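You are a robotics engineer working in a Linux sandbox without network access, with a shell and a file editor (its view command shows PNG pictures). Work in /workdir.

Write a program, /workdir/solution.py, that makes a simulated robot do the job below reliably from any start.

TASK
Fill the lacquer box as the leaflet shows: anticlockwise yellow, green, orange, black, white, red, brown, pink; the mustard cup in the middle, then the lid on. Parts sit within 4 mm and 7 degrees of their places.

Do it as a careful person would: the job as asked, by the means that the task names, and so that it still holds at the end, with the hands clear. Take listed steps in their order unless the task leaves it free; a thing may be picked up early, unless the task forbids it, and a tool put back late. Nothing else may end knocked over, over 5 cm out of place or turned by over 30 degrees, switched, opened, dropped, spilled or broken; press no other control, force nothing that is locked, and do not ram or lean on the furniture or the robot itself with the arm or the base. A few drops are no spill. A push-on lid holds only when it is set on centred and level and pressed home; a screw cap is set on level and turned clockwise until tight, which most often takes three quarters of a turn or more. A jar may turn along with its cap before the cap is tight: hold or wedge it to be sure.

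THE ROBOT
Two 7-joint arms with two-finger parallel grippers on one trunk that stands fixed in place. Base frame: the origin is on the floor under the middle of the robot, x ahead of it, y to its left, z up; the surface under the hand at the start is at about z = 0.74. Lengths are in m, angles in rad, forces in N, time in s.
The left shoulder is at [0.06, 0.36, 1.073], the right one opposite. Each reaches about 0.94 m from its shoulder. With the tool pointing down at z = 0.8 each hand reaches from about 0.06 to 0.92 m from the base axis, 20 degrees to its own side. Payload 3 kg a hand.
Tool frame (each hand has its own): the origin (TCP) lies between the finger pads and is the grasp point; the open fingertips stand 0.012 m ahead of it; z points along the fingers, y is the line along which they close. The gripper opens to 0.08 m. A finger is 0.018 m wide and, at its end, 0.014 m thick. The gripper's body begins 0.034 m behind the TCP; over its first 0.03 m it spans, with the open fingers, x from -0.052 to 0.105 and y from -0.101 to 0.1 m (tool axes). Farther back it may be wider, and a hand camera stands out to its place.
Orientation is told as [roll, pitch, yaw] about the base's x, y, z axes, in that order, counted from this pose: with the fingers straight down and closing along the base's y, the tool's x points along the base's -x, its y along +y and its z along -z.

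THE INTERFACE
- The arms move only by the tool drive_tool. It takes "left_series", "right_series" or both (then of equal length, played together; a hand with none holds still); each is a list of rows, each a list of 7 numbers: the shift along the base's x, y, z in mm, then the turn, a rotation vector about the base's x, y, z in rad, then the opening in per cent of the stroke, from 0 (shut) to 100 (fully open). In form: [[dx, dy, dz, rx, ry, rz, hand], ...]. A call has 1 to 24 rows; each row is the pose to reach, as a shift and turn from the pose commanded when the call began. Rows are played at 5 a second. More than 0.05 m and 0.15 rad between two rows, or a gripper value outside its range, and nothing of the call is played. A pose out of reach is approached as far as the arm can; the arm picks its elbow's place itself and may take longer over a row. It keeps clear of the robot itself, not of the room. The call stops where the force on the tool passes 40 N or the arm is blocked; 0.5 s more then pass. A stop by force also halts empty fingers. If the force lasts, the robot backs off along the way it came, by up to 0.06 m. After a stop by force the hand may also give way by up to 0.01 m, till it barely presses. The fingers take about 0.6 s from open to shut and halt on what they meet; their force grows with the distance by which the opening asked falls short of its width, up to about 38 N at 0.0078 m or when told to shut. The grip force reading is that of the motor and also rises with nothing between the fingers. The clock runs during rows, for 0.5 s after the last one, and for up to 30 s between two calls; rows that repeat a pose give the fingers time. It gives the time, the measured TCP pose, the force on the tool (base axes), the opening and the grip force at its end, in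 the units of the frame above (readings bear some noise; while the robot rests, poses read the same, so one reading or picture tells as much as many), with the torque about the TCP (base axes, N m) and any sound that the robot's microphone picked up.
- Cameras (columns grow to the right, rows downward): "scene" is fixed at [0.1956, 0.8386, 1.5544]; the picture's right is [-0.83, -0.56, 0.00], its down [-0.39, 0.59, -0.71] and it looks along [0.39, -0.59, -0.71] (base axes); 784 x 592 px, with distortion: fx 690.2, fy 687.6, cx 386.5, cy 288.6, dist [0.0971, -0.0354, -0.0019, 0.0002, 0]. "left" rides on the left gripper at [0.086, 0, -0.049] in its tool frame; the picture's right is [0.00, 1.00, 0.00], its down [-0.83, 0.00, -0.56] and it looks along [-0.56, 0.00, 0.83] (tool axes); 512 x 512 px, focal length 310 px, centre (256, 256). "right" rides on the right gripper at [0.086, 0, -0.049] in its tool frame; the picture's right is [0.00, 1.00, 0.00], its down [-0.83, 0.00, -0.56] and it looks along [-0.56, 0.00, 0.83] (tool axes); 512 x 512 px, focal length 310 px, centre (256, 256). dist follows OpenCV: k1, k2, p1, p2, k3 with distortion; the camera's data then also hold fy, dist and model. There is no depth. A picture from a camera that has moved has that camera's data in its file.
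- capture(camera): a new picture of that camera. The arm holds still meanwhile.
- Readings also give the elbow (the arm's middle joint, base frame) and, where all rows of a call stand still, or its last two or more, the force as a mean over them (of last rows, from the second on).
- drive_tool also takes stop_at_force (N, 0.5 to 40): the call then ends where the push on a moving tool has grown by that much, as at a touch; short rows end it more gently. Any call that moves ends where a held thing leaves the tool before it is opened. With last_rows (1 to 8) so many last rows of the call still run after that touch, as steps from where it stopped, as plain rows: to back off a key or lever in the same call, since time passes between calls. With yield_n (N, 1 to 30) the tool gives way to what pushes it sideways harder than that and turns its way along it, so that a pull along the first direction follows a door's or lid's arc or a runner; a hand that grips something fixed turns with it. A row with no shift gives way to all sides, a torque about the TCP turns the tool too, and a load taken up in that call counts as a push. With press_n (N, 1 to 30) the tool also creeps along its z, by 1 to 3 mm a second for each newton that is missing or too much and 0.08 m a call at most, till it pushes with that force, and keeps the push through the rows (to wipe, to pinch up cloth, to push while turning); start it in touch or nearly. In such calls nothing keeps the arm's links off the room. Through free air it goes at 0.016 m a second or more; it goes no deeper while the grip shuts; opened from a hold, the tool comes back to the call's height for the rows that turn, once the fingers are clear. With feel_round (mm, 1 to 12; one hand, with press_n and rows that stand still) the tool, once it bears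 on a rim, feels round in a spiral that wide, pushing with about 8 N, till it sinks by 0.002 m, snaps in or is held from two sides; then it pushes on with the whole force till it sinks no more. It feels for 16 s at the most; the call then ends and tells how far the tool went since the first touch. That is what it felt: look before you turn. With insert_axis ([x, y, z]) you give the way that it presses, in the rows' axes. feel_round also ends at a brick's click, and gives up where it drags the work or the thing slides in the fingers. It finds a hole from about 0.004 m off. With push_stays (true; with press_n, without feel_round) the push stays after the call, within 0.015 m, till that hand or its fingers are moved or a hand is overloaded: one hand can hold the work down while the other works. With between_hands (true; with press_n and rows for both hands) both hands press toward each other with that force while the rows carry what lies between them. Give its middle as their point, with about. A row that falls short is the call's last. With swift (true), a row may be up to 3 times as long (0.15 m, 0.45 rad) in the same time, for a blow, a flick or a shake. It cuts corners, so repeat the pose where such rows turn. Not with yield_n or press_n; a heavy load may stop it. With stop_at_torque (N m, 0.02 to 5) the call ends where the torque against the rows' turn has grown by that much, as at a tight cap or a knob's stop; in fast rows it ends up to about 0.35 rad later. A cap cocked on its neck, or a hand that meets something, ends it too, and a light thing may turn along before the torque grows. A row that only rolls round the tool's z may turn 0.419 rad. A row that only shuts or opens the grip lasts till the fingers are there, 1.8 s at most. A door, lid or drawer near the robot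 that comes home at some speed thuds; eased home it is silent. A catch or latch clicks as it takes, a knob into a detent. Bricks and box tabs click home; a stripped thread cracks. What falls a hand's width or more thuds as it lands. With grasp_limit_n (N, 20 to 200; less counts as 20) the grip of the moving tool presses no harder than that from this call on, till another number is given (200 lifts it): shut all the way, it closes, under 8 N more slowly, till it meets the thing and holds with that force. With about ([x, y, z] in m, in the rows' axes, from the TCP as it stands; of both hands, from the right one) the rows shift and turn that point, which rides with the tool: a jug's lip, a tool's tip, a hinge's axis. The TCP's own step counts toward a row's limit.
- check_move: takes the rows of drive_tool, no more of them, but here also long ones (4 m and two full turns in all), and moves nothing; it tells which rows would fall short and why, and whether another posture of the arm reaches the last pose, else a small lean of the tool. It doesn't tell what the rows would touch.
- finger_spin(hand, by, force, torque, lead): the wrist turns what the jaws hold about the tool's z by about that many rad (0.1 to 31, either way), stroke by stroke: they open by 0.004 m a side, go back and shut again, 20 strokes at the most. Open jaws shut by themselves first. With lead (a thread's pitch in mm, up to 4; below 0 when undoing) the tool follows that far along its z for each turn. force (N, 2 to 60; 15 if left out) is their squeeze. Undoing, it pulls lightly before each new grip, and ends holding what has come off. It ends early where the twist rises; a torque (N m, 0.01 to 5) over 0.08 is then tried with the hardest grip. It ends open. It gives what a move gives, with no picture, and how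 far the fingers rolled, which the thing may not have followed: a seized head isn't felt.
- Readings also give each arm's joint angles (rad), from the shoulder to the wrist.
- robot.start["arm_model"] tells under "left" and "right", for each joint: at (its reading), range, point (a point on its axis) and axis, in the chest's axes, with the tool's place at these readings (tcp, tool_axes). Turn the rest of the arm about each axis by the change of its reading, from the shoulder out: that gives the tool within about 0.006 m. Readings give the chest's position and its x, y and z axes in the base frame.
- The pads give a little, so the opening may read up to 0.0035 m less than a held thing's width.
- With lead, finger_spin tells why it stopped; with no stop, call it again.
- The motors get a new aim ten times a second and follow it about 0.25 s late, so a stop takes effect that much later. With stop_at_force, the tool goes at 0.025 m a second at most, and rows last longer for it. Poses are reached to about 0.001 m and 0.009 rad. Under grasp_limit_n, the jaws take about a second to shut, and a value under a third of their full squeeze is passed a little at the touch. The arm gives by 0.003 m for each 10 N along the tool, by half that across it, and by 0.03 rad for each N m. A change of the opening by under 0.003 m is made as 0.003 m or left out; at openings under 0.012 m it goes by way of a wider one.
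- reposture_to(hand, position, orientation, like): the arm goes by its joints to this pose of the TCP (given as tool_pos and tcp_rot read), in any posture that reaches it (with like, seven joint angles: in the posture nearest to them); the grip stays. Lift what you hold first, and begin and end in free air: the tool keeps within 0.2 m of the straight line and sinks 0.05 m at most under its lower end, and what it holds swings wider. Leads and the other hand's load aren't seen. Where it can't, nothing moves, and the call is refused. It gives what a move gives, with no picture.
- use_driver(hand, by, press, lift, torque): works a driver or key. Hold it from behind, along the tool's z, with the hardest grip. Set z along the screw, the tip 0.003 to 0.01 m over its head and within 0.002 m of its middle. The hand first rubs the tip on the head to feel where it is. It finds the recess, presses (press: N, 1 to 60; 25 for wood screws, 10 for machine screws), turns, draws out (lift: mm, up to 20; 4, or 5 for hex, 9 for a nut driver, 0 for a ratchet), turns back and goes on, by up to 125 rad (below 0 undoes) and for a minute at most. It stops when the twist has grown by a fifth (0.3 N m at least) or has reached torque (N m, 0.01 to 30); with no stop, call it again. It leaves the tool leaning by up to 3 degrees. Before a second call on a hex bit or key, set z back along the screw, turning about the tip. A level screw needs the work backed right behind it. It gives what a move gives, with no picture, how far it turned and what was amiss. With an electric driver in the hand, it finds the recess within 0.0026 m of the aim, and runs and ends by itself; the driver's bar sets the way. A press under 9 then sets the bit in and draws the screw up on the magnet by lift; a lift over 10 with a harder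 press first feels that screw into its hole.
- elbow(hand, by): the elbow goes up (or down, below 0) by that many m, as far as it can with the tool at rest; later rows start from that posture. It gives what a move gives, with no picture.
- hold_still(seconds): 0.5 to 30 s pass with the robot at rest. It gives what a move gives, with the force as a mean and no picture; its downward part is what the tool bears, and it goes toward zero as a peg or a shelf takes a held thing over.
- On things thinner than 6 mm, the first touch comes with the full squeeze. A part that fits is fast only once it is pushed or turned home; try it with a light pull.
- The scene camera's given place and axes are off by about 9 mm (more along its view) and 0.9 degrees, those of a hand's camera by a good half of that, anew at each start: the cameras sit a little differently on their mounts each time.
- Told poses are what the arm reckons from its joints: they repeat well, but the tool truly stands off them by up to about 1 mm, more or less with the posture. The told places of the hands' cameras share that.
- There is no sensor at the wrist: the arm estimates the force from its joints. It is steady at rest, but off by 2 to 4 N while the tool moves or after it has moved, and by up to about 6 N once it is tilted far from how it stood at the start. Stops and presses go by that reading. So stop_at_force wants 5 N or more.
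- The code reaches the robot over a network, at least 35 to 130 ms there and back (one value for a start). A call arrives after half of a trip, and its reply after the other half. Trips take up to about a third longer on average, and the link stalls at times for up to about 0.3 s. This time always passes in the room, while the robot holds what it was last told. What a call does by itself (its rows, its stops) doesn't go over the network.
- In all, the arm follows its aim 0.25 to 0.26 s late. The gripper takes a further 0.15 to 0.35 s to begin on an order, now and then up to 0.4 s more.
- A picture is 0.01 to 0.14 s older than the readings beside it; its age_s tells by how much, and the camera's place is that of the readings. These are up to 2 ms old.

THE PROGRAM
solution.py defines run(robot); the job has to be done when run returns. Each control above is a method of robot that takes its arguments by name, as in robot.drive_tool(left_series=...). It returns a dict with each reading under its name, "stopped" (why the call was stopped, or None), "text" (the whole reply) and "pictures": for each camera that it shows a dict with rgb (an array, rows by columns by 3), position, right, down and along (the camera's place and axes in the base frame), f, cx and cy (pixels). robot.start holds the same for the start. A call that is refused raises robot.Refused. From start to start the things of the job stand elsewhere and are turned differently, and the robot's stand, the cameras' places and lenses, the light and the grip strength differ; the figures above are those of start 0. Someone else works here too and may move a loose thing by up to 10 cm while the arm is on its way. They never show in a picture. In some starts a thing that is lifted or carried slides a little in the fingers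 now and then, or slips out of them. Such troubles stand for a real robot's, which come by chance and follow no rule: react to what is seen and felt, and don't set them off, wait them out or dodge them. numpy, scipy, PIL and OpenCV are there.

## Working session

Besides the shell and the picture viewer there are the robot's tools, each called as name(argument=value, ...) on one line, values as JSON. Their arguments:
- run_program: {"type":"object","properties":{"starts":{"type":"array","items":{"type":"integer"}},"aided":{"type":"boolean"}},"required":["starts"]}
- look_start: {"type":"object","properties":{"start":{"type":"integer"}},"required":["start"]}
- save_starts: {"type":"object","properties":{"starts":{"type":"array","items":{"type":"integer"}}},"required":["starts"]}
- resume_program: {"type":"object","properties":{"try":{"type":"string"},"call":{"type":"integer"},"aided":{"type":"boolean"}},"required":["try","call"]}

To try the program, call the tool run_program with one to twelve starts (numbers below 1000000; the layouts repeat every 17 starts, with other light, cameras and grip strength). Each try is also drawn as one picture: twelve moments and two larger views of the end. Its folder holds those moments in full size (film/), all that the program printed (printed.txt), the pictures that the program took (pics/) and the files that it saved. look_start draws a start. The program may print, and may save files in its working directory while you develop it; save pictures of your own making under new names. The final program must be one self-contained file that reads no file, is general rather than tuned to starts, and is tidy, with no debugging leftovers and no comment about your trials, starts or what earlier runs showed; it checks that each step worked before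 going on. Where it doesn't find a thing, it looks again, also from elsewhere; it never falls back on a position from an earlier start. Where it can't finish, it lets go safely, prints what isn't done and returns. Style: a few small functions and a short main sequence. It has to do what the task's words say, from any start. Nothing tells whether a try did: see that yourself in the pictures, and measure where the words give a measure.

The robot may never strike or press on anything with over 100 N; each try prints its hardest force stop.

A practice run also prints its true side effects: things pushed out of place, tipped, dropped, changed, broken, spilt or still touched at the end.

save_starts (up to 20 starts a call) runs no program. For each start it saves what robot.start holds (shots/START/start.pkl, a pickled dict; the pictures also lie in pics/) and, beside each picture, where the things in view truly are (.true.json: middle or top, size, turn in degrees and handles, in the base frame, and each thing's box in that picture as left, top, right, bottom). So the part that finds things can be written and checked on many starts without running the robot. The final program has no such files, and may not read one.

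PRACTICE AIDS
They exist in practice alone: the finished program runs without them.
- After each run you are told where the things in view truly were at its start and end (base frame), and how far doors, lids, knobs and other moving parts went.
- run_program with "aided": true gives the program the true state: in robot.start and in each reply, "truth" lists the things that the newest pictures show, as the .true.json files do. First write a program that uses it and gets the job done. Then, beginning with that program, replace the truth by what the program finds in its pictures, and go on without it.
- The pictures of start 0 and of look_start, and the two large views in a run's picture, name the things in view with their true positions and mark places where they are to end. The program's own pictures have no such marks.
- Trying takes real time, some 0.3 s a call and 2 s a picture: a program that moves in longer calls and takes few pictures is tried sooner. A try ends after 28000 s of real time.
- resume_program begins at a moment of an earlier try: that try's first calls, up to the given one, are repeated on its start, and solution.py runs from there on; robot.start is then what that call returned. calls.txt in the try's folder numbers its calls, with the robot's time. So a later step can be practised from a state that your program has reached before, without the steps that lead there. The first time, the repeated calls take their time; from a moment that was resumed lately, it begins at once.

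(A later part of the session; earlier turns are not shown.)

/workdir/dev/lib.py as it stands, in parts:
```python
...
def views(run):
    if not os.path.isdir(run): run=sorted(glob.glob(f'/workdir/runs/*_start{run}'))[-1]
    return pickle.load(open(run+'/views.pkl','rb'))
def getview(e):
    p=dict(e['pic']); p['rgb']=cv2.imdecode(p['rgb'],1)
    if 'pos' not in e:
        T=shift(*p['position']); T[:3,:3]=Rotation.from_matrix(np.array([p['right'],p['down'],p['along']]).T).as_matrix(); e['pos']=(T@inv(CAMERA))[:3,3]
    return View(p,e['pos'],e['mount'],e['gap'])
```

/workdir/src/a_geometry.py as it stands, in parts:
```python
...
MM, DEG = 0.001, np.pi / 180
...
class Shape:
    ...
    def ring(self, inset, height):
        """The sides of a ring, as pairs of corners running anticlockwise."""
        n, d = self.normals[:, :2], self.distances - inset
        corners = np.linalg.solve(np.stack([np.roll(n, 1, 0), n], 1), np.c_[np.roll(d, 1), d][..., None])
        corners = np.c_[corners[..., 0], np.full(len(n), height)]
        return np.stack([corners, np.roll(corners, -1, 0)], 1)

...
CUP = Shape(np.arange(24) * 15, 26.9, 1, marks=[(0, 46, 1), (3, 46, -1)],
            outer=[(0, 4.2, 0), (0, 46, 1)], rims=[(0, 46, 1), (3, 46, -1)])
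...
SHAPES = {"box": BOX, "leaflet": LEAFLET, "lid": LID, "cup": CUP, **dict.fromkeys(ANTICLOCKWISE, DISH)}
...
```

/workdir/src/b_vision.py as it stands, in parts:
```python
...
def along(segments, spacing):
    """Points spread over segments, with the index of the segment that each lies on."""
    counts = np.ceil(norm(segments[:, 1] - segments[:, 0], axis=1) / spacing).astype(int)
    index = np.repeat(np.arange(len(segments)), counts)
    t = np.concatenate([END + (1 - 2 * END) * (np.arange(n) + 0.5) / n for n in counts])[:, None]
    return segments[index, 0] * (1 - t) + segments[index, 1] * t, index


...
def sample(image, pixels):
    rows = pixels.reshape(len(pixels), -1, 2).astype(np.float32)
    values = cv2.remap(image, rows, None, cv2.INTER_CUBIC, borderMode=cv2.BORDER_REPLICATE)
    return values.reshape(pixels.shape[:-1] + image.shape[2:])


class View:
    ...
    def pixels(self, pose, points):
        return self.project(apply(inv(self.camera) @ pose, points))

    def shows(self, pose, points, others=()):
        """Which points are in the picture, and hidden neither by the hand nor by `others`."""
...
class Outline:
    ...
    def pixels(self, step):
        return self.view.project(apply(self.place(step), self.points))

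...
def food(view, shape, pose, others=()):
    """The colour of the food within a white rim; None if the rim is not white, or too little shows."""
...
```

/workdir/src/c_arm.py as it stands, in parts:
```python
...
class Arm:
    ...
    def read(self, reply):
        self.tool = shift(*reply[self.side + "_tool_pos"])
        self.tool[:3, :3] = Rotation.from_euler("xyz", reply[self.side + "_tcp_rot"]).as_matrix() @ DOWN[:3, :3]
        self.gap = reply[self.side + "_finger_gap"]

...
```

```bash
cd /workdir && cat dev/tail.py dev/drop.py dev/t11.py dev/sub.py dev/show.py; cat layouts.txt | head -60; ls runs
```

```text
# ======================= DEV LOGGING (not in the final file)
import pickle as _pk, time as _time, traceback as _tb
_NAMES={'egg yolk dish':'yellow','cucumber dish':'green','carrot dish':'orange','mushroom dish':'black','radish dish':'white','red pepper dish':'red','beef dish':'brown','shrimp dish':'pink','mustard cup':'cup','lacquer lid':'lid','lacquer box':'box','platter leaflet':'leaflet'}
_S=dict(n=0,truth={},t=0,views=[],ev=[]); _f=None
def _log(*a):
    print(f"[{_S['n']} {_S['t']:.0f}s]",*a,file=_f,flush=True)
def _event(s): _S['ev'].append(s); _log('EVENT',s)
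def _p(T): return f"({T[0,3]*1e3:.1f},{T[1,3]*1e3:.1f},{T[2,3]*1e3:.1f} y{heading(T)/DEG:.1f} t{tilt(T)/DEG:.1f})"
def _err(name,T):
    t=_S['truth'].get(name)
    if not t or name=='leaflet': return ''
    e=(apply(T,[0,0,t['size'][2]/2])-t['centre'])*1e3; per={DISH:360,CUP:1e-3}.get(SHAPES[name],45)
    return f"err({e[0]:.1f},{e[1]:.1f},{e[2]:.1f} y{wrap(heading(T)/DEG-t['yaw'],per):.1f} t{t.get('tilt') or 0})"
class _Proxy:
    def __init__(s,r): s.r=r; s.start=r.start; s.Refused=r.Refused
    def __getattr__(s,k):
        def call(**kw):
            r=getattr(s.r,k)(**kw); _S['n']+=1; _S['t']=r.get('time',_S['t'])
            if k=='capture':
                _S['truth']={_NAMES[t['name']]:t for t in r.get('truth') or [] if t['name'] in _NAMES}; _S['pic']=r['pictures'][kw['camera']]
            else:
                side='left' if 'left_series' in kw else 'right'
                if r['stopped'] or 'short' in r['text'] or 'sound' in r['text'] or 'heard' in r['text']: _log('  call',side,[l[:110] for l in r['text'].split('\n') if not l.startswith(('left','right','chest','time'))],'F',r[side+'_contact_force'])
                _S['last']=r
            return r
        return call
def _wrap(cls,name,after):
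    old=getattr(cls,name)
    def new(s,*a,**k):
        r=old(s,*a,**k); after(s,r,*a,**k); return r
    setattr(cls,name,new)
def _view(s,v):
    v.no=len(_S['views']); _S['views'].append(dict(pic={**_S['pic'],'rgb':cv2.imencode('.png',_S['pic']['rgb'])[1]},pos=s.tool[:3,3].copy(),mount=s.mount,gap=s.gap,side=s.side,truth=_S['truth'],fits=[],call=_S['n']))
_wrap(Arm,'view',_view)
_key=lambda sh:[n for n in SHAPES if SHAPES[n] is sh][0]
def _meas(s,r,view,shape,guess,others):
    _S['fit']=r; _S['views'][view.no]['fits'].append((_key(shape),guess,s.poses.get('box'),[(_key(a),b) for a,b in others],tuple(r)))
_wrap(Scene,'measure',_meas)
_oldfit=fit
def fit(view,shape,guess,play,others=(),pivot=None):
    r=_oldfit(view,shape,guess,play,others,pivot)
    if pivot is not None:
        _S['hfit'].append(r); _S['views'][view.no]['fits'].append((_key(shape),guess,np.array(play),[(_key(a),b) for a,b in others],tuple(r)))
    return r
_S['hfit']=[]
def _q(): return f"q{_S['fit'].agree:.2f} s{_S['fit'].score:.2f} v{_S['fit'].shown:.2f}"
_wrap(Scene,'refresh',lambda s,r,view,name,*a,**k:_log(f'  v{view.no} refresh',name,r,_q(),_p(_S['fit'].pose),_err(name,_S['fit'].pose),'MISSING' if name in s.missing else ''))
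_olddisc=Scene.discover
def _disc(s,view,names,*a):
    m=set(s.missing); _olddisc(s,view,names,*a); _log(f' v{view.no} discover',*a,'left:',sorted(s.missing&set(names)))
    for n in m-s.missing: _log('      found',n,_p(s.poses[n]),_err(n,s.poses[n]))
Scene.discover=_disc
def _held(s,r,arm,name,view,held,*a):
    if not _S['hfit']: return _log('  held',name,r is not None,'gap',arm.gap) if r is not None else _event(f'slip {name}')
    _S['fit']=f=max(_S['hfit'],key=lambda f:f.score); _S['hfit']=[]
    if r is None: _event(f'v{view.no} not held {name} gap {arm.gap} {_q()}')
    _log(f'  v{view.no} held',name,_q(),'gap',arm.gap,'change',_p(inv(view.tool@held)@f.pose),'at',_p(f.pose),_err(name,f.pose))
_wrap(Job,'held_pose',_held)
_wrap(Job,'plan',lambda s,r,name,*a,**k:_log('PLAN',name,r and f"{r.arm.side} cost {r.grip.cost:.1f} grip {_p(r.grip.tool@DOWN)} open {r.grip.opening:.3f} hand {_p(s.scene.poses[name]@r.grip.tool@DOWN)} spot {r.spot is not None and _p(r.spot)}"))
_wrap(Job,'approach',lambda s,r,p:r or _event('approach '+p.name))
_wrap(Job,'lower',lambda s,r,arm,held,goal,**k:(_log('  lowered',_p(inv(goal)@arm.tool@held)),r<3e-3 or _event('lower')))
_wrap(Job,'deliver',lambda s,r,p,h:r[1] or _event('deliver '+p.name))
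_wrap(Job,'box_is_filled',lambda s,r:r or _event('not filled'))
_wrap(Job,'carry_out',lambda s,r,p:_log('END',p.name,'seated',s.scene.seated(p.name),_p(inv(seat(p.name,s.scene.poses['box']))@s.scene.poses[p.name])))
_wrap(Arm,'move',lambda s,r,*w,**k:r or _log('  move',s.side,r,k,'off',_p(inv(w[-1]@DOWN)@s.tool@DOWN),'F',_S['last'][s.side+'_contact_force']))
for _n in ('mount_from_fingers','mount_from_box'):
    def _mk(old,n):
        def new(*a):
            r=old(*a); D=inv(CAMERA)@r[0]; _log(n,(D[:3,3]*1e3).round(1),(rotvec(D)/DEG).round(2),round(r[-1],2),*([_p(r[1]),_err('box',r[1])] if len(r)>2 else [])); return r
        return new
    globals()[_n]=_mk(globals()[_n],_n)
_oldany=any_attitude
def any_attitude(views,shape,spot,others):
    r=_oldany(views,shape,spot,others); _log(' ANY',[v.no for v in views],np.round(spot,3),round(r[1],2),_p(r[0]),[(n,_err(n,r[0])) for n,t in _S['truth'].items() if SHAPES[n] is shape and norm(np.array(t['centre'])-r[0][:3,3])<0.04],[(n,t['centre'],t['tilt']) for n,t in _S['truth'].items() if SHAPES[n] is shape and t.get('tilt',0)>25])
    _S['views'][views[-1].no]['any']=([v.no for v in views],_key(shape),spot,[(_key(a),b) for a,b in others],r); return r
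_run=run
def run(robot):
    global _f
    _f=open('log.txt','w'); t=_time.process_time()
    try: _run(_Proxy(robot))
    except Exception: _log(_tb.format_exc()); print('CRASH',_tb.format_exc()[-300:])
    _pk.dump(_S['views'],open('views.pkl','wb')); print('cpu',round(_time.process_time()-t),'events:',_S['ev'][:8])

# ======================= DEV: deliberate drops, to test recovery
_D=dict(on=None,P=0.6,TOSS=0.6,n=0,out=[],rng=None,per={})
_oldhover=Job.hover
def _hover(s,arm,name,held,goal):
    if _D['rng'] is None: _D['rng']=np.random.default_rng(int(abs(arm.robot.start['left_tool_pos'][0])*1e4)+_SEED)
    R=_D['rng']; _D['did']=False
    go=R.random()<(0.9 if name=='cup' else _D['P']) and _D['per'].get(name,0)<(2 if name=='cup' else 1) and tilt(DOWN@held)<FALLEN
    if go and name!='lid' and R.random()<_D['TOSS']:
        a=R.uniform(130,300)*DEG if arm is s.left else R.uniform(230,290)*DEG; rad=R.uniform(.095,.125) if R.random()<.75 else R.uniform(0,.09)
        x,y=s.scene.poses['box'][:2,3]+rad*np.array([np.cos(a),np.sin(a)])
        T=hand_at(x,y,BOARD+SHAPES[name].height+R.uniform(.065,.08),R.uniform(-1.2,.6),R.uniform(0,.5))
        s.travel(arm,T,T[2,3]); arm.jaws(OPEN); arm.jaws(0); r=False; _D['did']=True
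    else:
        _D['on']=name if go else None
        r=_oldhover(s,arm,name,held,goal); _D['on']=None
    _log('  hover z',round(((arm.tool@held)[2,3]-BOARD)*1e3))
    if _D['did']:
        _D['n']+=1; _D['per'][name]=_D['per'].get(name,0)+1
        t={_NAMES.get(t['name']):t for t in arm.robot.r.capture(camera=arm.side).get('truth') or []}.get(name) or {_NAMES.get(t['name']):t for t in arm.robot.r.capture(camera='scene').get('truth') or []}.get(name)
        _log('DROP',name,t and (t['centre'],t['yaw'],t.get('tilt')),'from box',t and ((np.array(t['centre'][:2])-s.scene.poses['box'][:2,3])*1e3).round())
        _D['out'].append((name,t and t.get('tilt',0)))
    return r
Job.hover=_hover
_olddrive=Arm.drive
def _drive(s,rows,**o):
    if _D['on'] and len(rows)>3 and s.holds() and not _D['did']:
        k=_D['rng'].integers(1,len(rows)-1); _D['did']=True
        R=[[*map(float,r),0 if i<k else (s.gap+0.008)/OPEN*100] for i,r in enumerate(rows[:k+3])]
        R+=R[-1:]*(k+3-len(R))
        s.robot.drive_tool(**{s.side+'_series':R[:24]}); _D['on']=None; return False
    return _olddrive(s,rows,**o)
Arm.drive=_drive
_run2=run
def run(robot):
    _run2(robot); print('drops',_D['out'])
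_SEED=0
exec(open('dev/lib.py').read())
t0=time.time(); G=righting_grips(DISH); print(len(G),time.time()-t0); t0=time.time(); print(len(righting_grips(CUP)),time.time()-t0)
def _p(T): return f"({T[0,3]*1e3:.1f},{T[1,3]*1e3:.1f},{T[2,3]*1e3:.1f} y{heading(T)/DEG:.1f} t{tilt(T)/DEG:.1f})"
cases=[('runs/010_start7','white',slice(-4,-1)),('runs/010_start12','red',slice(-4,-1)),('runs/010_start14','white',slice(-4,-1)),('runs/010_start13','orange',slice(-4,-1)),('runs/008_start1','black',slice(53,56))]
class R: start=pickle.load(open('shots/0/start.pkl','rb'))
for d,name,sl in cases:
    Vs=views(d); E=Vs[sl]; vs=[getview(e) for e in E]
    T={}
    for e in Vs[:sl.stop]: T.update(e['truth'])
    job=Job(R); sc=job.scene
    sc.poses={n:tpose(t) for n,t in T.items()}; sc.poses['box']=sc.poses['box']@turn(z=np.pi/2); sc.poses['leaflet']=max([f for e in Vs for f in e['fits'] if f[0]=='leaflet'],key=lambda f:f[4][1])[4][0]; sc.missing={name}
    x=sc.poses['box'][0,3]; job.spots=[shift(x - back, side, TABLE) for back in (0.26, 0.31) for side in np.arange(-0.12, 0.4, 0.04)]
    sc.discover_fallen(vs,T[name]['centre'][:2],SHAPES); t0=time.time()
    p=job.next_move(name); g=p.grip
    print(d,p.name,p.arm.side,f'cost {g.cost:.1f} grip',_p(g.tool@DOWN),'hand',_p(sc.poses[p.name]@g.tool@DOWN),'open',g.opening,'room',round(job.room(p.arm,p.name,sc.poses[p.name],g.tool,g.opening)*1e3,1),'spot',_p(p.spot),'hand',_p(p.spot@inv(g.held)@DOWN),round(time.time()-t0,1))
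def sub(f,*pairs):
    s=open('/workdir/src/'+f).read()
    for a,b in pairs:
        assert a in s,a
        s=s.replace(a,b)
    open('/workdir/src/'+f,'w').write(s)
exec(open('dev/lib.py').read())
# show.py run scale cols v[:fitidx|:t] ...
Vs=views(sys.argv[1]); sc=float(sys.argv[2]); ims=[]
for a in sys.argv[4:]:
    k,*j=a.split(':'); e=Vs[int(k)]; v=getview(e)
    if j==['t']: th=[(SHAPES[n],tpose(t)) for n,t in e['truth'].items() if n!='leaflet']
    elif j==['n']: th=[]
    else: th=[(SHAPES[f[0]],f[4][0]) for f in ([e['fits'][int(j[0])]] if j else e['fits'])]
    im=draw(v,th,sc); cv2.putText(im,a,(4,16),0,.6,(255,0,255),2); ims.append(im)
sheet(ims,int(sys.argv[3]))
== start 0 L [0.6056, 0.2666, 1.0336] R [0.6489, -0.1878, 1.0886] scene [0.1956 0.8386 1.5544] (592, 784, 3) 690 309.8 [0.0001, 0.0002, 1.0731]
   egg yolk dish        [0.674, 0.019, 0.764] [0.077, 0.055, 0.03] -174.0  
   cucumber dish        [0.771, -0.118, 0.764] [0.077, 0.055, 0.03] 21.0  
   carrot dish          [0.522, 0.011, 0.764] [0.077, 0.055, 0.03] -14.0  
   mushroom dish        [0.772, 0.09, 0.764] [0.077, 0.055, 0.03] 0.0  
   radish dish          [0.538, 0.09, 0.764] [0.077, 0.055, 0.03] 0.0  
   red pepper dish      [0.636, -0.156, 0.762] [0.077, 0.055, 0.03] 70.0 11 
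   beef dish            [0.538, -0.084, 0.764] [0.077, 0.055, 0.03] 0.0  
   shrimp dish          [0.772, 0.003, 0.764] [0.077, 0.055, 0.03] 0.0  
   mustard cup          [0.655, 0.09, 0.772] [0.054, 0.054, 0.046] -90.0  
   lacquer lid          [0.617, 0.54, 0.788] [0.224, 0.224, 0.078] -74.0  
   lacquer box          [0.655, 0.275, 0.761] [0.224, 0.224, 0.024] -90.0  
   beige platter board  [0.655, 0.265, 0.744] [0.82, 0.34, 0.009] -90.0  
   platter leaflet      [0.932, 0.241, 0.873] [0.42, 0.193, 0.265] -89.0  
== start 1 L [0.6654, 0.1799, 0.9954] R [0.5622, -0.3423, 1.0716] scene [0.307  0.9061 1.4114] (592, 784, 3) 696 309.8 [-0.0002, -0.0, 1.073]
   egg yolk dish        [0.708, -0.134, 0.764] [0.077, 0.055, 0.03] -23.0  
   cucumber dish        [0.856, -0.203, 0.764] [0.077, 0.055, 0.03] -115.0  
   carrot dish          [0.551, -0.086, 0.764] [0.077, 0.055, 0.03] -132.0  
   mushroom dish        [0.822, -0.01, 0.764] [0.077, 0.055, 0.03] 0.0  
   radish dish          [0.48, 0.004, 0.755] [0.077, 0.055, 0.03] 0.0  
   red pepper dish      [0.721, -0.242, 0.764] [0.077, 0.055, 0.03] -154.0  
   beef dish            [0.588, -0.184, 0.764] [0.077, 0.055, 0.03] 0.0  
   shrimp dish          [0.822, -0.097, 0.764] [0.077, 0.055, 0.03] 0.0  
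   mustard cup          [0.675, -0.002, 0.772] [0.054, 0.054, 0.046] -112.0  
   lacquer lid          [0.669, 0.453, 0.788] [0.224, 0.224, 0.078] -85.0  
   lacquer box          [0.705, 0.175, 0.761] [0.224, 0.224, 0.024] -90.0  
   beige platter board  [0.705, 0.165, 0.744] [0.82, 0.34, 0.009] -90.0  
   platter leaflet      [0.982, 0.164, 0.873] [0.42, 0.193, 0.265] -90.0  
== start 2 L [0.6211, 0.2906, 1.0522] R [0.586, -0.2265, 1.0058] scene [0.3846 0.2841 1.8768] (592, 784, 3) 692 309.8 [0.0001, 0.0002, 1.0729]
   egg yolk dish        [0.705, 0.003, 0.764] [0.077, 0.055, 0.03] 0.0  
   cucumber dish        [0.854, -0.121, 0.764] [0.077, 0.055, 0.03] -147.0  
   carrot dish          [0.424, -0.012, 0.755] [0.077, 0.055, 0.03] 79.0  
   mushroom dish        [0.805, 0.083, 0.764] [0.077, 0.055, 0.03] -10.0  
   radish dish          [0.509, 0.105, 0.755] [0.077, 0.055, 0.03] -157.0  
   red pepper dish      [0.717, -0.114, 0.764] [0.077, 0.055, 0.03] -45.0  
   beef dish            [0.588, -0.084, 0.764] [0.077, 0.055, 0.03] 0.0  
   shrimp dish          [0.851, -0.012, 0.764] [0.077, 0.055, 0.03] 107.0  
   mustard cup          [0.705, 0.09, 0.772] [0.054, 0.054, 0.046] -90.0  
   lacquer lid          [0.685, 0.525, 0.788] [0.224, 0.224, 0.078] -84.0  
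   lacquer box          [0.705, 0.275, 0.761] [0.224, 0.224, 0.024] -90.0  
   beige platter board  [0.705, 0.265, 0.744] [0.82, 0.34, 0.009] -90.0  
   platter leaflet      [0.978, 0.265, 0.873] [0.42, 0.193, 0.265] -90.0  
== start 3 L [0.5789, 0.262, 1.0745] R [0.4953, -0.2156, 1.0076] scene [0.2007 0.2678 2.2219] (592, 784, 3) 798 309.8 [0.0001, -0.0001, 1.073]
   egg yolk dish        [0.655, -0.047, 0.764] [0.077, 0.055, 0.03] 0.0  
   cucumber dish        [0.838, -0.207, 0.76] [0.077, 0.055, 0.03] -70.0 14 
   carrot dish          [0.542, -0.029, 0.764] [0.077, 0.055, 0.03] -33.0  
   mushroom dish        [0.772, 0.04, 0.764] [0.077, 0.055, 0.03] 0.0  
   radish dish          [0.501, 0.064, 0.764] [0.077, 0.055, 0.03] 7.0  
   red pepper dish      [0.744, -0.183, 0.764] [0.077, 0.055, 0.03] 106.0  
   beef dish            [0.375, -0.014, 0.755] [0.077, 0.055, 0.03] -88.0  
   shrimp dish          [0.801, -0.051, 0.764] [0.077, 0.055, 0.03] 165.0  
   mustard cup          [0.658, 0.056, 0.772] [0.054, 0.054, 0.046] -63.0  
   lacquer lid          [0.61, 0.49, 0.788] [0.224, 0.224, 0.078] 0.0  
   lacquer box          [0.655, 0.225, 0.761] [0.224, 0.224, 0.024] -90.0  
   beige platter board  [0.655, 0.215, 0.744] [0.82, 0.34, 0.009] -90.0  
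   platter leaflet      [0.928, 0.215, 0.873] [0.42, 0.193, 0.265] -90.0  
== start 4 L [0.6047, 0.3508, 1.0057] R [0.5077, -0.1176, 1.0207] scene [ 0.4436 -0.5475  1.4308] (592, 784, 3) 680 309.8 [0.0, 0.0, 1.073]
   egg yolk dish        [0.754, -0.058, 0.764] [0.077, 0.055, 0.03] -33.0  
   cucumber dish        [0.86, -0.156, 0.761] [0.077, 0.055, 0.03] 180.0 17 
   carrot dish          [0.598, -0.098, 0.764] [0.077, 0.055, 0.03] -115.0  
002_start4
003_start0
004_start0
004_start12
004_start7
005_start20
005_start21
005_start22
005_start23
005_start28
005_start31
005_start36
005_start47
006_start0
007_start0
007_start2
007_start4
007_start8
008_start1
008_start10
008_start11
008_start13
008_start3
008_start5
008_start6
008_start9
009_start13
009_start5
010_start12
010_start13
010_start14
010_start7
011_start15
011_start16
011_start7
```

View /workdir/start0/pics/000_scene.png

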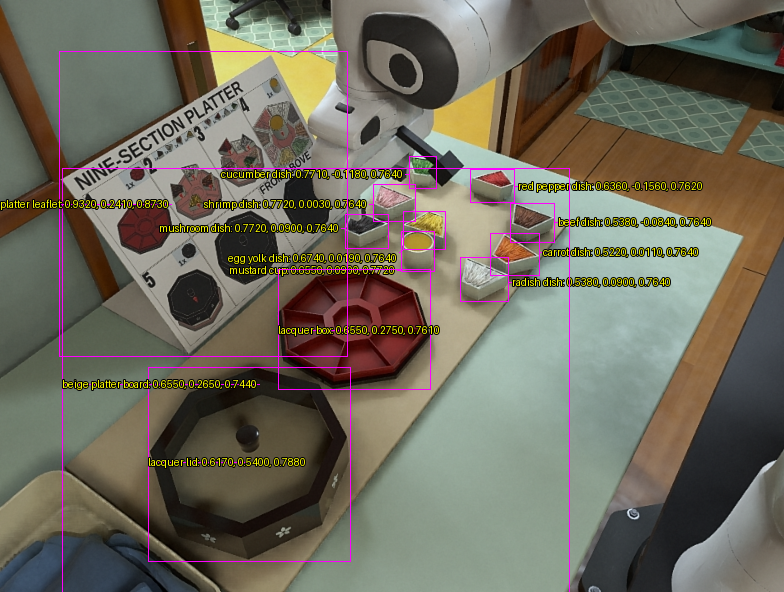

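```bash
cd /workdir && cat dev/lib.py; grep -n "refresh.*False" runs/0{07,08,09,10,11}_*/log.txt | grep -v "v0\.[0-5]" | awk '{print $1,$3,$5,$7,$8,$9}' | grep "q1.00\|q0.9" | head -40; grep -n -B3 -A3 "v33 refresh cup" runs/011_start15/log.txt; grep -h "DROP\|ANY" runs/011_*/log.txt | cut -c1-200 | head -60
```

```text
import pickle,glob,time,os,sys
exec(''.join(open(f).read() for f in sorted(glob.glob('/workdir/src/*.py'))))
NAMES={'egg yolk dish':'yellow','cucumber dish':'green','carrot dish':'orange','mushroom dish':'black','radish dish':'white','red pepper dish':'red','beef dish':'brown','shrimp dish':'pink','mustard cup':'cup','lacquer lid':'lid','lacquer box':'box','platter leaflet':'leaflet'}
def tpose(t):
    c=t['centre']; return shift(c[0],c[1],c[2]-t['size'][2]/2)@turn(z=t['yaw']*DEG)
def loadlog(d):
    L=pickle.load(open(d+'/log.pkl','rb')); M={}
    cf=d+'/cal.pkl'
    if os.path.exists(cf): M=pickle.load(open(cf,'rb'))
    else:
        for s in ('left','right'):
            vs=[View(e['pic'],CAMERA,e['gap']) for e in L if e['side']==s and e['tag']=='cal'][-2:]
            t=time.time(); M[s],q=mount_from_fingers(vs); D=inv(CAMERA)@M[s]; print(d,s,(D[:3,3]*1e3).round(1),(rotvec(D)/DEG).round(2),round(q,2),round(time.time()-t,1))
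        pickle.dump(M,open(cf,'wb'))
    T={}
    for e in L:
        e['view']=View(e['pic'],M[e['side']],e['gap']); e['view'].rgb=e['pic']['rgb']
        for t in e['truth'] or []:
            if t['name'] in NAMES: T[NAMES[t['name']]]=t
    return L,T
def draw(view,things,sc=1.5,mask=False):
    im=cv2.resize((view.image**2*255).astype(np.uint8)[...,::-1],None,fx=sc,fy=sc,interpolation=cv2.INTER_CUBIC)
    if mask:
        cs,_=cv2.findContours(cv2.resize(view.free,None,fx=sc,fy=sc),cv2.RETR_LIST,cv2.CHAIN_APPROX_NONE); cv2.drawContours(im,cs,-1,(255,0,255),1)
    for sh,T in things:
        seg,_=sh.edges((inv(T)@view.camera)[:3,3]); P,_=along(seg,sh.distances.max()/8)
        for q in view.pixels(T,P):
            if np.abs(q).max()<2000: cv2.circle(im,tuple(np.round(((q+.5)*sc-.5)*16).astype(int).tolist()),14,(255,255,0),-1,cv2.LINE_AA,4)
    return im[::-1,::-1].copy()
def sheet(ims,cols,out='/workdir/pics/a.png'):
    ims=list(ims)
    while len(ims)%cols: ims.append(ims[0]*0)
    cv2.imwrite(out,np.vstack([np.hstack(ims[i:i+cols]) for i in range(0,len(ims),cols)]))
def views(run):
    if not os.path.isdir(run): run=sorted(glob.glob(f'/workdir/runs/*_start{run}'))[-1]
    return pickle.load(open(run+'/views.pkl','rb'))
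def getview(e):
    p=dict(e['pic']); p['rgb']=cv2.imdecode(p['rgb'],1)
    if 'pos' not in e:
        T=shift(*p['position']); T[:3,:3]=Rotation.from_matrix(np.array([p['right'],p['down'],p['along']]).T).as_matrix(); e['pos']=(T@inv(CAMERA))[:3,3]
    return View(p,e['pos'],e['mount'],e['gap'])
runs/007_start8/log.txt:127:[186 v69 cup q0.98 s0.95 v0.60
runs/008_start3/log.txt:28:[39 v15 cup q0.96 s0.69 v0.60
runs/010_start12/log.txt:57:[64 v23 cup q0.94 s0.62 v0.61
runs/010_start7/log.txt:37:[47 v17 white q0.92 s0.65 v0.65
runs/011_start15/log.txt:67:[85 v33 cup q1.00 s0.89 v1.00
runs/011_start15/log.txt:74:[96 v37 orange q1.00 s0.89 v1.00
runs/011_start15/log.txt:82:[104 v41 cup q1.00 s0.89 v1.00
runs/011_start15/log.txt:89:[115 v45 orange q1.00 s0.89 v1.00
runs/011_start15/log.txt:97:[123 v49 cup q1.00 s0.90 v1.00
runs/011_start15/log.txt:104:[134 v53 orange q1.00 s0.90 v1.00
runs/011_start15/log.txt:112:[142 v57 cup q1.00 s0.89 v1.00
runs/011_start15/log.txt:119:[153 v61 orange q1.00 s0.89 v1.00
runs/011_start15/log.txt:134:[172 v69 orange q1.00 s0.89 v1.00
runs/011_start15/log.txt:149:[191 v77 orange q1.00 s0.89 v1.00
runs/011_start15/log.txt:164:[210 v85 orange q1.00 s0.90 v1.00
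runs/011_start15/log.txt:172:[218 v89 cup q1.00 s0.89 v1.00
runs/011_start15/log.txt:179:[229 v93 orange q1.00 s0.89 v1.00
runs/011_start15/log.txt:194:[248 v101 orange q1.00 s0.89 v1.00
runs/011_start15/log.txt:209:[267 v109 orange q1.00 s0.90 v1.00
runs/011_start15/log.txt:217:[275 v113 cup q1.00 s0.90 v1.00
runs/011_start15/log.txt:224:[286 v117 orange q1.00 s0.90 v1.00
runs/011_start15/log.txt:239:[305 v125 orange q1.00 s0.90 v1.00
runs/011_start15/log.txt:254:[324 v133 orange q1.00 s0.90 v1.00
runs/011_start15/log.txt:269:[343 v141 orange q1.00 s0.90 v1.00
runs/011_start15/log.txt:284:[362 v149 orange q1.00 s0.90 v1.00
runs/011_start15/log.txt:299:[381 v157 orange q1.00 s0.89 v1.00
runs/011_start15/log.txt:314:[400 v165 orange q1.00 s0.89 v1.00
runs/011_start15/log.txt:329:[419 v173 orange q1.00 s0.90 v1.00
runs/011_start15/log.txt:344:[438 v181 orange q1.00 s0.90 v1.00
runs/011_start15/log.txt:359:[457 v189 orange q1.00 s0.89 v1.00
runs/011_start15/log.txt:367:[465 v193 cup q1.00 s0.88 v1.00
runs/011_start15/log.txt:374:[476 v197 orange q1.00 s0.88 v1.00
runs/011_start15/log.txt:389:[495 v205 orange q1.00 s0.89 v1.00
runs/011_start15/log.txt:404:[514 v213 orange q1.00 s0.89 v1.00
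runs/011_start15/log.txt:419:[533 v221 orange q1.00 s0.89 v1.00
runs/011_start15/log.txt:434:[552 v229 orange q1.00 s0.89 v1.00
runs/011_start15/log.txt:449:[571 v237 orange q1.00 s0.89 v1.00
runs/011_start15/log.txt:464:[590 v245 orange q1.00 s0.89 v1.00
runs/011_start15/log.txt:479:[609 v253 orange q1.00 s0.89 v1.00
runs/011_start15/log.txt:488:[617 v257 orange q1.00 s0.88 v1.00
64-[83 167s]  ANY [30, 31, 32] [0.691 0.111] 0.67 (743.1,140.8,777.1 y30.7 t90.3) [('orange', 'err(-0.4,0.8,-0.0 y2.7 t90)')] [('orange', [0.751, 0.127, 0.777], 90)]
65-[83 167s] PLAN orange left cost 7.8 grip (0.0,14.0,21.0 y-90.0 t70.0) open 0.066 hand (753.4,122.4,791.0 y-60.1 t20.3) spot (445.3,240.0,757.7 y120.0 t40.0)
66-[85 178s]   v33 refresh black True q0.99 s0.85 v0.93 (822.1,89.6,748.5 y0.0 t0.3) err(0.1,-0.4,-0.5 y0.0 t0) 
67:[85 178s]   v33 refresh cup False q1.00 s0.89 v1.00 (681.0,86.7,748.5 y6.2 t0.2) err(0.0,-0.2,-0.5 y0.0 t0) 
68-[90 185s]   held orange True gap 0.051
69-[91 188s]   call left ['stopped in row 3 (left hand): the held thing left the tool; the commanded pose is now the measured one'] F [1.1, 0.2, -0.5]
70-[92 189s]   move left False {} off (172.8,-251.9,-103.6 y-93.8 t34.0) F [1.2, 0.3, -0.4]
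[46 106s] DROP yellow ([0.654, 0.212, 0.787], -73.0, 26) from box [-51. -63.]
[73 149s] DROP orange ([0.751, 0.127, 0.777], 28.0, 90) from box [  46. -147.]
[83 167s]  ANY [30, 31, 32] [0.691 0.111] 0.67 (743.1,140.8,777.1 y30.7 t90.3) [('orange', 'err(-0.4,0.8,-0.0 y2.7 t90)')] [('orange', [0.751, 0.127, 0.777], 90)]
[102 207s]  ANY [38, 39, 40] [0.744 0.141] 0.67 (749.6,137.2,775.4 y26.7 t89.4) [('orange', 'err(-0.6,-0.1,-1.4 y-0.3 t90)')] [('orange', [0.757, 0.124, 0.777], 90)]
[121 246s]  ANY [46, 47, 48] [0.75  0.137] 0.65 (751.3,136.3,776.4 y25.1 t89.4) [('orange', 'err(-0.3,-0.2,-0.5 y-0.9 t90)')] [('orange', [0.758, 0.123, 0.777], 90)]
[140 284s]  ANY [54, 55, 56] [0.752 0.136] 0.66 (751.5,134.9,776.1 y24.1 t90.0) [('orange', 'err(-0.2,-0.7,-0.9 y-1.9 t90)')] [('orange', [0.758, 0.122, 0.777], 90)]
[159 320s]  ANY [62, 63, 64] [0.752 0.135] 0.65 (754.7,133.9,776.0 y23.5 t89.1) [('orange', 'err(0.8,0.2,-0.7 y-0.5 t90)')] [('orange', [0.76, 0.12, 0.777], 90)]
[178 351s]  ANY [70, 71, 72] [0.755 0.133] 0.65 (754.6,133.8,775.4 y22.2 t89.4) [('orange', 'err(0.5,0.1,-1.4 y-1.8 t90)')] [('orange', [0.76, 0.12, 0.777], 90)]
[197 387s]  ANY [78, 79, 80] [0.755 0.134] 0.66 (756.7,134.3,775.4 y22.5 t89.5) [('orange', 'err(0.5,-0.6,-1.5 y-1.5 t90)')] [('orange', [0.762, 0.121, 0.777], 90)]
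[216 426s]  ANY [86, 87, 88] [0.758 0.134] 0.67 (758.4,135.3,775.2 y22.9 t89.2) [('orange', 'err(0.2,-0.5,-1.6 y-1.1 t90)')] [('orange', [0.764, 0.122, 0.777], 90)]
[235 460s]  ANY [94, 95, 96] [0.76  0.135] 0.65 (757.5,134.0,776.4 y22.3 t89.6) [('orange', 'err(0.3,0.2,-0.5 y0.3 t90)')] [('orange', [0.763, 0.12, 0.777], 90)]
[254 498s]  ANY [102, 103, 104] [0.757 0.133] 0.66 (756.4,134.5,776.6 y21.6 t89.5) [('orange', 'err(0.2,-0.4,-0.3 y-1.4 t90)')] [('orange', [0.762, 0.121, 0.777], 90)]
[273 535s]  ANY [110, 111, 112] [0.757 0.134] 0.67 (756.6,135.4,775.1 y22.1 t89.5) [('orange', 'err(0.4,-0.5,-1.7 y-0.9 t90)')] [('orange', [0.762, 0.122, 0.777], 90)]
[292 570s]  ANY [118, 119, 120] [0.758 0.135] 0.66 (756.0,134.7,775.8 y22.0 t89.8) [('orange', 'err(-0.1,-0.1,-1.2 y-1.0 t90)')] [('orange', [0.762, 0.121, 0.777], 90)]
[311 604s]  ANY [126, 127, 128] [0.756 0.135] 0.65 (754.4,130.4,776.6 y24.2 t89.6) [('orange', 'err(-0.3,-0.2,-0.3 y-0.8 t90)')] [('orange', [0.761, 0.117, 0.777], 90)]
[330 640s]  ANY [134, 135, 136] [0.756 0.13 ] 0.66 (755.2,129.6,775.8 y23.0 t89.3) [('orange', 'err(0.4,-0.1,-1.0 y-2.0 t90)')] [('orange', [0.761, 0.116, 0.777], 90)]
[349 677s]  ANY [142, 143, 144] [0.756 0.129] 0.65 (755.8,129.6,775.8 y24.9 t89.6) [('orange', 'err(0.2,0.0,-1.1 y-0.1 t90)')] [('orange', [0.762, 0.116, 0.777], 90)]
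[368 713s]  ANY [150, 151, 152] [0.757 0.129] 0.65 (755.6,129.9,776.3 y25.0 t89.2) [('orange', 'err(-0.1,0.3,-0.5 y0.0 t90)')] [('orange', [0.762, 0.116, 0.777], 90)]
[387 749s]  ANY [158, 159, 160] [0.757 0.129] 0.66 (757.0,129.6,776.2 y24.3 t89.4) [('orange', 'err(0.2,-0.0,-0.6 y0.3 t90)')] [('orange', [0.763, 0.116, 0.777], 90)]
[406 786s]  ANY [166, 167, 168] [0.758 0.129] 0.65 (755.7,129.3,776.1 y22.8 t89.6) [('orange', 'err(0.5,0.5,-0.8 y-0.2 t90)')] [('orange', [0.761, 0.115, 0.777], 90)]
[425 823s]  ANY [174, 175, 176] [0.756 0.129] 0.66 (755.5,128.3,776.0 y22.1 t89.3) [('orange', 'err(0.3,-0.6,-0.8 y-0.9 t90)')] [('orange', [0.761, 0.115, 0.777], 90)]
[444 860s]  ANY [182, 183, 184] [0.756 0.128] 0.65 (753.6,126.9,775.7 y23.0 t89.0) [('orange', 'err(0.7,0.2,-1.0 y0.0 t90)')] [('orange', [0.759, 0.113, 0.777], 90)]
[463 898s]  ANY [190, 191, 192] [0.755 0.127] 0.66 (754.9,127.4,776.4 y22.2 t90.0) [('orange', 'err(0.7,-0.4,-0.6 y-0.8 t90)')] [('orange', [0.76, 0.114, 0.777], 90)]
[482 936s]  ANY [198, 199, 200] [0.755 0.127] 0.65 (754.5,128.2,776.0 y22.1 t89.5) [('orange', 'err(0.2,0.3,-0.8 y-0.9 t90)')] [('orange', [0.76, 0.114, 0.777], 90)]
[501 974s]  ANY [206, 207, 208] [0.755 0.127] 0.67 (754.4,128.5,776.8 y22.7 t89.8) [('orange', 'err(0.2,-0.4,-0.2 y-0.3 t90)')] [('orange', [0.76, 0.115, 0.777], 90)]
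[520 1013s]  ANY [214, 215, 216] [0.756 0.128] 0.67 (753.0,126.5,775.9 y21.2 t90.0) [('orange', 'err(-0.6,-0.5,-1.1 y-0.8 t90)')] [('orange', [0.759, 0.113, 0.777], 90)]
[539 1050s]  ANY [222, 223, 224] [0.753 0.126] 0.66 (754.5,126.9,776.7 y19.9 t89.8) [('orange', 'err(-0.3,-0.2,-0.3 y-1.1 t90)')] [('orange', [0.76, 0.113, 0.777], 90)]
[558 1088s]  ANY [230, 231, 232] [0.755 0.127] 0.66 (755.8,124.7,775.2 y20.0 t89.2) [('orange', 'err(0.1,-0.4,-1.6 y-1.0 t90)')] [('orange', [0.761, 0.111, 0.777], 90)]
[577 1125s]  ANY [238, 239, 240] [0.756 0.125] 0.66 (756.3,125.0,776.4 y21.5 t89.2) [('orange', 'err(-0.0,0.1,-0.4 y-1.5 t90)')] [('orange', [0.762, 0.111, 0.777], 90)]
[596 1163s]  ANY [246, 247, 248] [0.757 0.124] 0.67 (755.7,124.8,775.9 y22.2 t89.4) [('orange', 'err(-0.5,-0.0,-0.9 y-0.8 t90)')] [('orange', [0.762, 0.111, 0.777], 90)]
[615 1199s]  ANY [254, 255, 256] [0.756 0.124] 0.66 (756.5,125.7,775.9 y21.1 t89.6) [('orange', 'err(0.2,-0.2,-1.0 y-1.9 t90)')] [('orange', [0.762, 0.112, 0.777], 90)]
[626 1225s] DROP black ([0.822, 0.091, 0.764], 1.0, 0) from box [ 117. -183.]
[676 1314s] DROP pink ([0.669, 0.123, 0.764], 40.0, 0) from box [ -36. -151.]
[107 212s] DROP green ([0.822, -0.134, 0.764], 0.0, 0) from box [ 117. -359.]
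[168 316s] DROP red ([0.647, 0.052, 0.764], -10.0, 180) from box [ -58. -172.]
[178 330s]  ANY [66, 67, 68] [0.667 0.04 ] 0.76 (646.0,52.3,774.5 y93.3 t177.7) [('red', 'err(-0.6,-0.1,-4.5 y103.3 t180)')] [('red', [0.647, 0.052, 0.764], 180)]
[189 359s] DROP cup ([0.564, 0.176, 0.772], 18.0, 0) from box [-141.  -48.]
[205 384s] DROP orange ([0.577, 0.303, 0.774], 72.0, 90) from box [-128.   79.]
[215 402s]  ANY [80, 81, 82] [0.648 0.206] 0.64 (591.2,298.8,773.3 y5.0 t89.4) [('orange', 'err(-0.1,0.3,-0.6 y-67.0 t90)')] [('orange', [0.577, 0.303, 0.774], 90), ('red', [0.647, 0.052, 0.764], 180)
[79 160s] DROP white ([0.716, 0.118, 0.786], 89.0, 18) from box [61. -6.]
[106 202s] DROP brown ([0.455, 0.095, 0.76], 54.0, 169) from box [-201.  -30.]
[117 225s]  ANY [42, 43, 44] [0.536 0.023] 0.84 (454.0,96.9,774.9 y44.7 t170.4) [('brown', 'err(0.9,0.2,0.1 y-9.3 t169)')] [('brown', [0.455, 0.095, 0.76], 169)]
[142 277s] DROP yellow ([0.615, -0.022, 0.777], 9.0, 90) from box [ -41. -147.]
[153 297s]  ANY [55, 56, 57] [0.587 0.071] 0.59 (613.3,-6.6,777.7 y8.7 t90.5) [('yellow', 'err(0.4,0.6,0.6 y-0.3 t90)')] [('yellow', [0.615, -0.022, 0.777], 90), ('brown', [0.455, 0.095, 0.76], 169)]
[172 332s]  ANY [63, 64, 65] [ 0.613 -0.006] 0.63 (576.3,-7.3,776.0 y-3.9 t90.1) [('yellow', 'err(0.3,-0.2,-1.0 y1.1 t90)')] [('yellow', [0.575, -0.022, 0.777], 90), ('brown', [0.455, 0.095, 0.76], 16
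[191 369s]  ANY [71, 72, 73] [ 0.576 -0.007] 0.64 (575.9,-4.1,777.1 y-3.8 t90.1) [('yellow', 'err(-0.2,-0.1,0.0 y0.2 t90)')] [('yellow', [0.575, -0.019, 0.777], 90), ('brown', [0.455, 0.095, 0.76], 16
[207 408s]  ANY [78, 79, 80] [ 0.576 -0.004] 0.65 (529.1,-30.9,776.0 y-5.6 t89.6) [('yellow', 'err(0.6,0.2,-0.9 y-0.6 t90)')] [('yellow', [0.527, -0.046, 0.777], 90), ('brown', [0.455, 0.095, 0.76], 1
[226 449s]  ANY [86, 87, 88] [ 0.496 -0.033] 0.74 (410.9,-29.4,766.4 y-77.4 t91.0) [('yellow', 'err(0.3,0.4,-1.8 y0.6 t90)')] [('yellow', [0.396, -0.033, 0.768], 90), ('brown', [0.455, 0.095, 0.76], 1
[250 498s]  ANY [95, 96, 97] [ 0.411 -0.03 ] 0.64 (386.2,-22.4,766.5 y-84.0 t90.3) [('yellow', 'err(0.3,-0.1,-1.5 y-1.0 t90)')] [('yellow', [0.371, -0.024, 0.768], 90), ('brown', [0.455, 0.095, 0.76],
[274 547s]  ANY [104, 105, 106] [ 0.387 -0.023] 0.66 (385.8,-36.5,766.8 y-92.2 t90.9) [('yellow', 'err(0.8,-0.1,-1.4 y-0.2 t90)')] [('yellow', [0.37, -0.036, 0.768], 90), ('brown', [0.455, 0.095, 0.76
[295 588s]  ANY [112, 113, 114] [ 0.386 -0.037] 0.6 (360.9,-40.3,765.6 y-90.6 t91.1) [('yellow', 'err(0.9,-0.1,-2.7 y0.4 t90)')] [('yellow', [0.345, -0.04, 0.768], 90), ('brown', [0.455, 0.095, 0.76],
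[319 636s]  ANY [121, 122, 123] [ 0.362 -0.041] 0.68 (357.6,-38.4,766.8 y-90.5 t90.3) [('yellow', 'err(0.6,0.8,-1.3 y-0.5 t90)')] [('yellow', [0.342, -0.039, 0.768], 90), ('brown', [0.455, 0.095, 0.76
[340 680s]  ANY [129, 130, 131] [ 0.358 -0.038] 0.67 (349.7,-39.2,768.1 y-89.9 t90.6) [('yellow', 'err(0.7,0.8,-0.1 y0.1 t90)')] [('yellow', [0.334, -0.04, 0.768], 90), ('brown', [0.455, 0.095, 0.76],
[361 724s]  ANY [137, 138, 139] [ 0.35  -0.039] 0.65 (343.7,-40.9,768.2 y-92.1 t90.3) [('yellow', 'err(0.7,-0.3,0.1 y-1.1 t90)')] [('yellow', [0.328, -0.04, 0.768], 90), ('brown', [0.455, 0.095, 0.76]
[382 768s]  ANY [145, 146, 147] [ 0.344 -0.041] 0.61 (315.7,-46.3,766.6 y-91.0 t91.6) [('yellow', 'err(0.7,0.1,-1.8 y-0.0 t90)')] [('yellow', [0.3, -0.046, 0.768], 90), ('brown', [0.455, 0.095, 0.76],
[403 813s]  ANY [153, 154, 155] [ 0.316 -0.046] 0.64 (308.2,-50.6,766.4 y-93.1 t90.8) [('yellow', 'err(1.2,0.2,-1.8 y-0.1 t90)')] [('yellow', [0.292, -0.05, 0.768], 90), ('brown', [0.455, 0.095, 0.76]
[427 860s]  ANY [162, 163, 164] [ 0.309 -0.051] 0.67 (307.4,-54.2,768.2 y-103.5 t90.2) [('yellow', 'err(0.8,0.4,0.2 y0.5 t90)')] [('yellow', [0.292, -0.051, 0.768], 90), ('brown', [0.455, 0.095, 0.76]
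[451 908s]  ANY [171, 172, 173] [ 0.307 -0.054] 0.64 (307.2,-51.1,767.6 y-101.5 t90.7) [('yellow', 'err(0.5,0.8,-0.6 y0.5 t90)')] [('yellow', [0.292, -0.049, 0.768], 90), ('brown', [0.455, 0.095, 0.76grep: runs/009_*/log.txt: No such file or directory
```

```bash
cd /workdir && cat > dev/t12.py <<'E'
exec(open('dev/lib.py').read())
for run,k in (('runs/011_start15',33),('runs/010_start12',23),('runs/008_start3',15),('runs/007_start8',69)):
    e=views(run)[k]; v=getview(e)
    for f in e['fits']:
        if f[0]=='cup':
            pose=f[4][0]; oth=[(SHAPES[a],b) for a,b in f[3]]; sh=[]
            for insets in ([1.4 * MM], np.arange(8, 21, 3) * MM):
                P = np.concatenate([along(CUP.ring(i, CUP.height), 3 * MM)[0] for i in insets]); P=P[v.shows(pose,P,oth)]
                sh.append(np.median(sample(v.image, v.pixels(pose, P)), 0))
            print(run,k,sh,sh[1]/sh[0],food(v,CUP,pose,oth),f[4][1:])
E
python3 dev/t12.py; python3 dev/show.py runs/011_start16 1 3 66:n 67:n 68:n; cp pics/a.png pics/b.png;  python3 dev/show.py runs/011_start15 1 1 33:n; cat dev/t9.py
```

```text
runs/011_start15 33 [array([0.939003  , 0.9273162 , 0.92263645], dtype=float32), array([0.8808205 , 0.7844851 , 0.61377305], dtype=float32)] [0.93803805 0.8459737  0.66523826] pink (np.float64(0.9954128440366973), np.float64(1.0), np.float64(0.8877009996356834))
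exec(open('dev/lib.py').read())
exec(sys.argv[1] if len(sys.argv)>1 else '')
cases=[('runs/010_start7','white',slice(-4,-1)),('runs/010_start12','red',slice(-4,-1)),('runs/010_start14','white',slice(-4,-1)),('runs/010_start13','orange',slice(-4,-1)),('runs/008_start1','black',slice(53,56)),('runs/010_start12','black',slice(80,83))]
ims=[]
for d,name,sl in cases:
    Vs=views(d); E=Vs[sl]; vs=[getview(e) for e in E]
    T={}
    for e in Vs[:sl.stop]: T.update(e['truth'])
    others=[(SHAPES[n],tpose(t)) for n,t in T.items() if n not in (name,'leaflet')]+[(LEAFLET,max([f for e in Vs for f in e['fits'] if f[0]=='leaflet'],key=lambda f:f[4][1])[4][0])]
    t=T[name]; out=d[5:]
    for SEED in range(3):
        BAN=np.array(t['centre']) if SEED==2 else None
        t0=time.time(); P_,sc=any_attitude(vs,SHAPES[name],np.array(t['centre'][:2])+[.05,.05],others)
        if SEED<2: P=P_
        out+=f" | {sc:.2f} e{norm(apply(P_,[0,0,.015])-t['centre'])*1e3:.1f} t{tilt(P_)/DEG-t.get('tilt',0):.0f} {P_[:2,2].round(1)}"
    print(out,round(time.time()-t0,1))
    for v in vs:
        im=draw(v,[],1); 
        c=np.r_[DISH.ring(0,.03),DISH.ring(0,0)]; q=511-v.pixels(P,c)
        for k,(a,b) in enumerate(q): cv2.line(im,tuple((a*16).astype(int).tolist()),tuple((b*16).astype(int).tolist()),(0,0,255) if k<4 else (255,255,0),1,cv2.LINE_AA,4)
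        m=np.clip(q.mean((0,1)).astype(int),110,402); ims.append(cv2.resize(im[m[1]-110:m[1]+110,m[0]-110:m[0]+110],None,fx=1.3,fy=1.3))
sheet(ims,6)Traceback (most recent call last):
  File "/workdir/dev/t12.py", line 9, in <module>
    sh.append(np.median(sample(v.image, v.pixels(pose, P)), 0))
                        ~~~~~~^^^^^^^^^^^^^^^^^^^^^^^^^^^^
  File "<string>", line 175, in sample
ValueError: cannot reshape array of size 0 into shape (0,newaxis,2)
```

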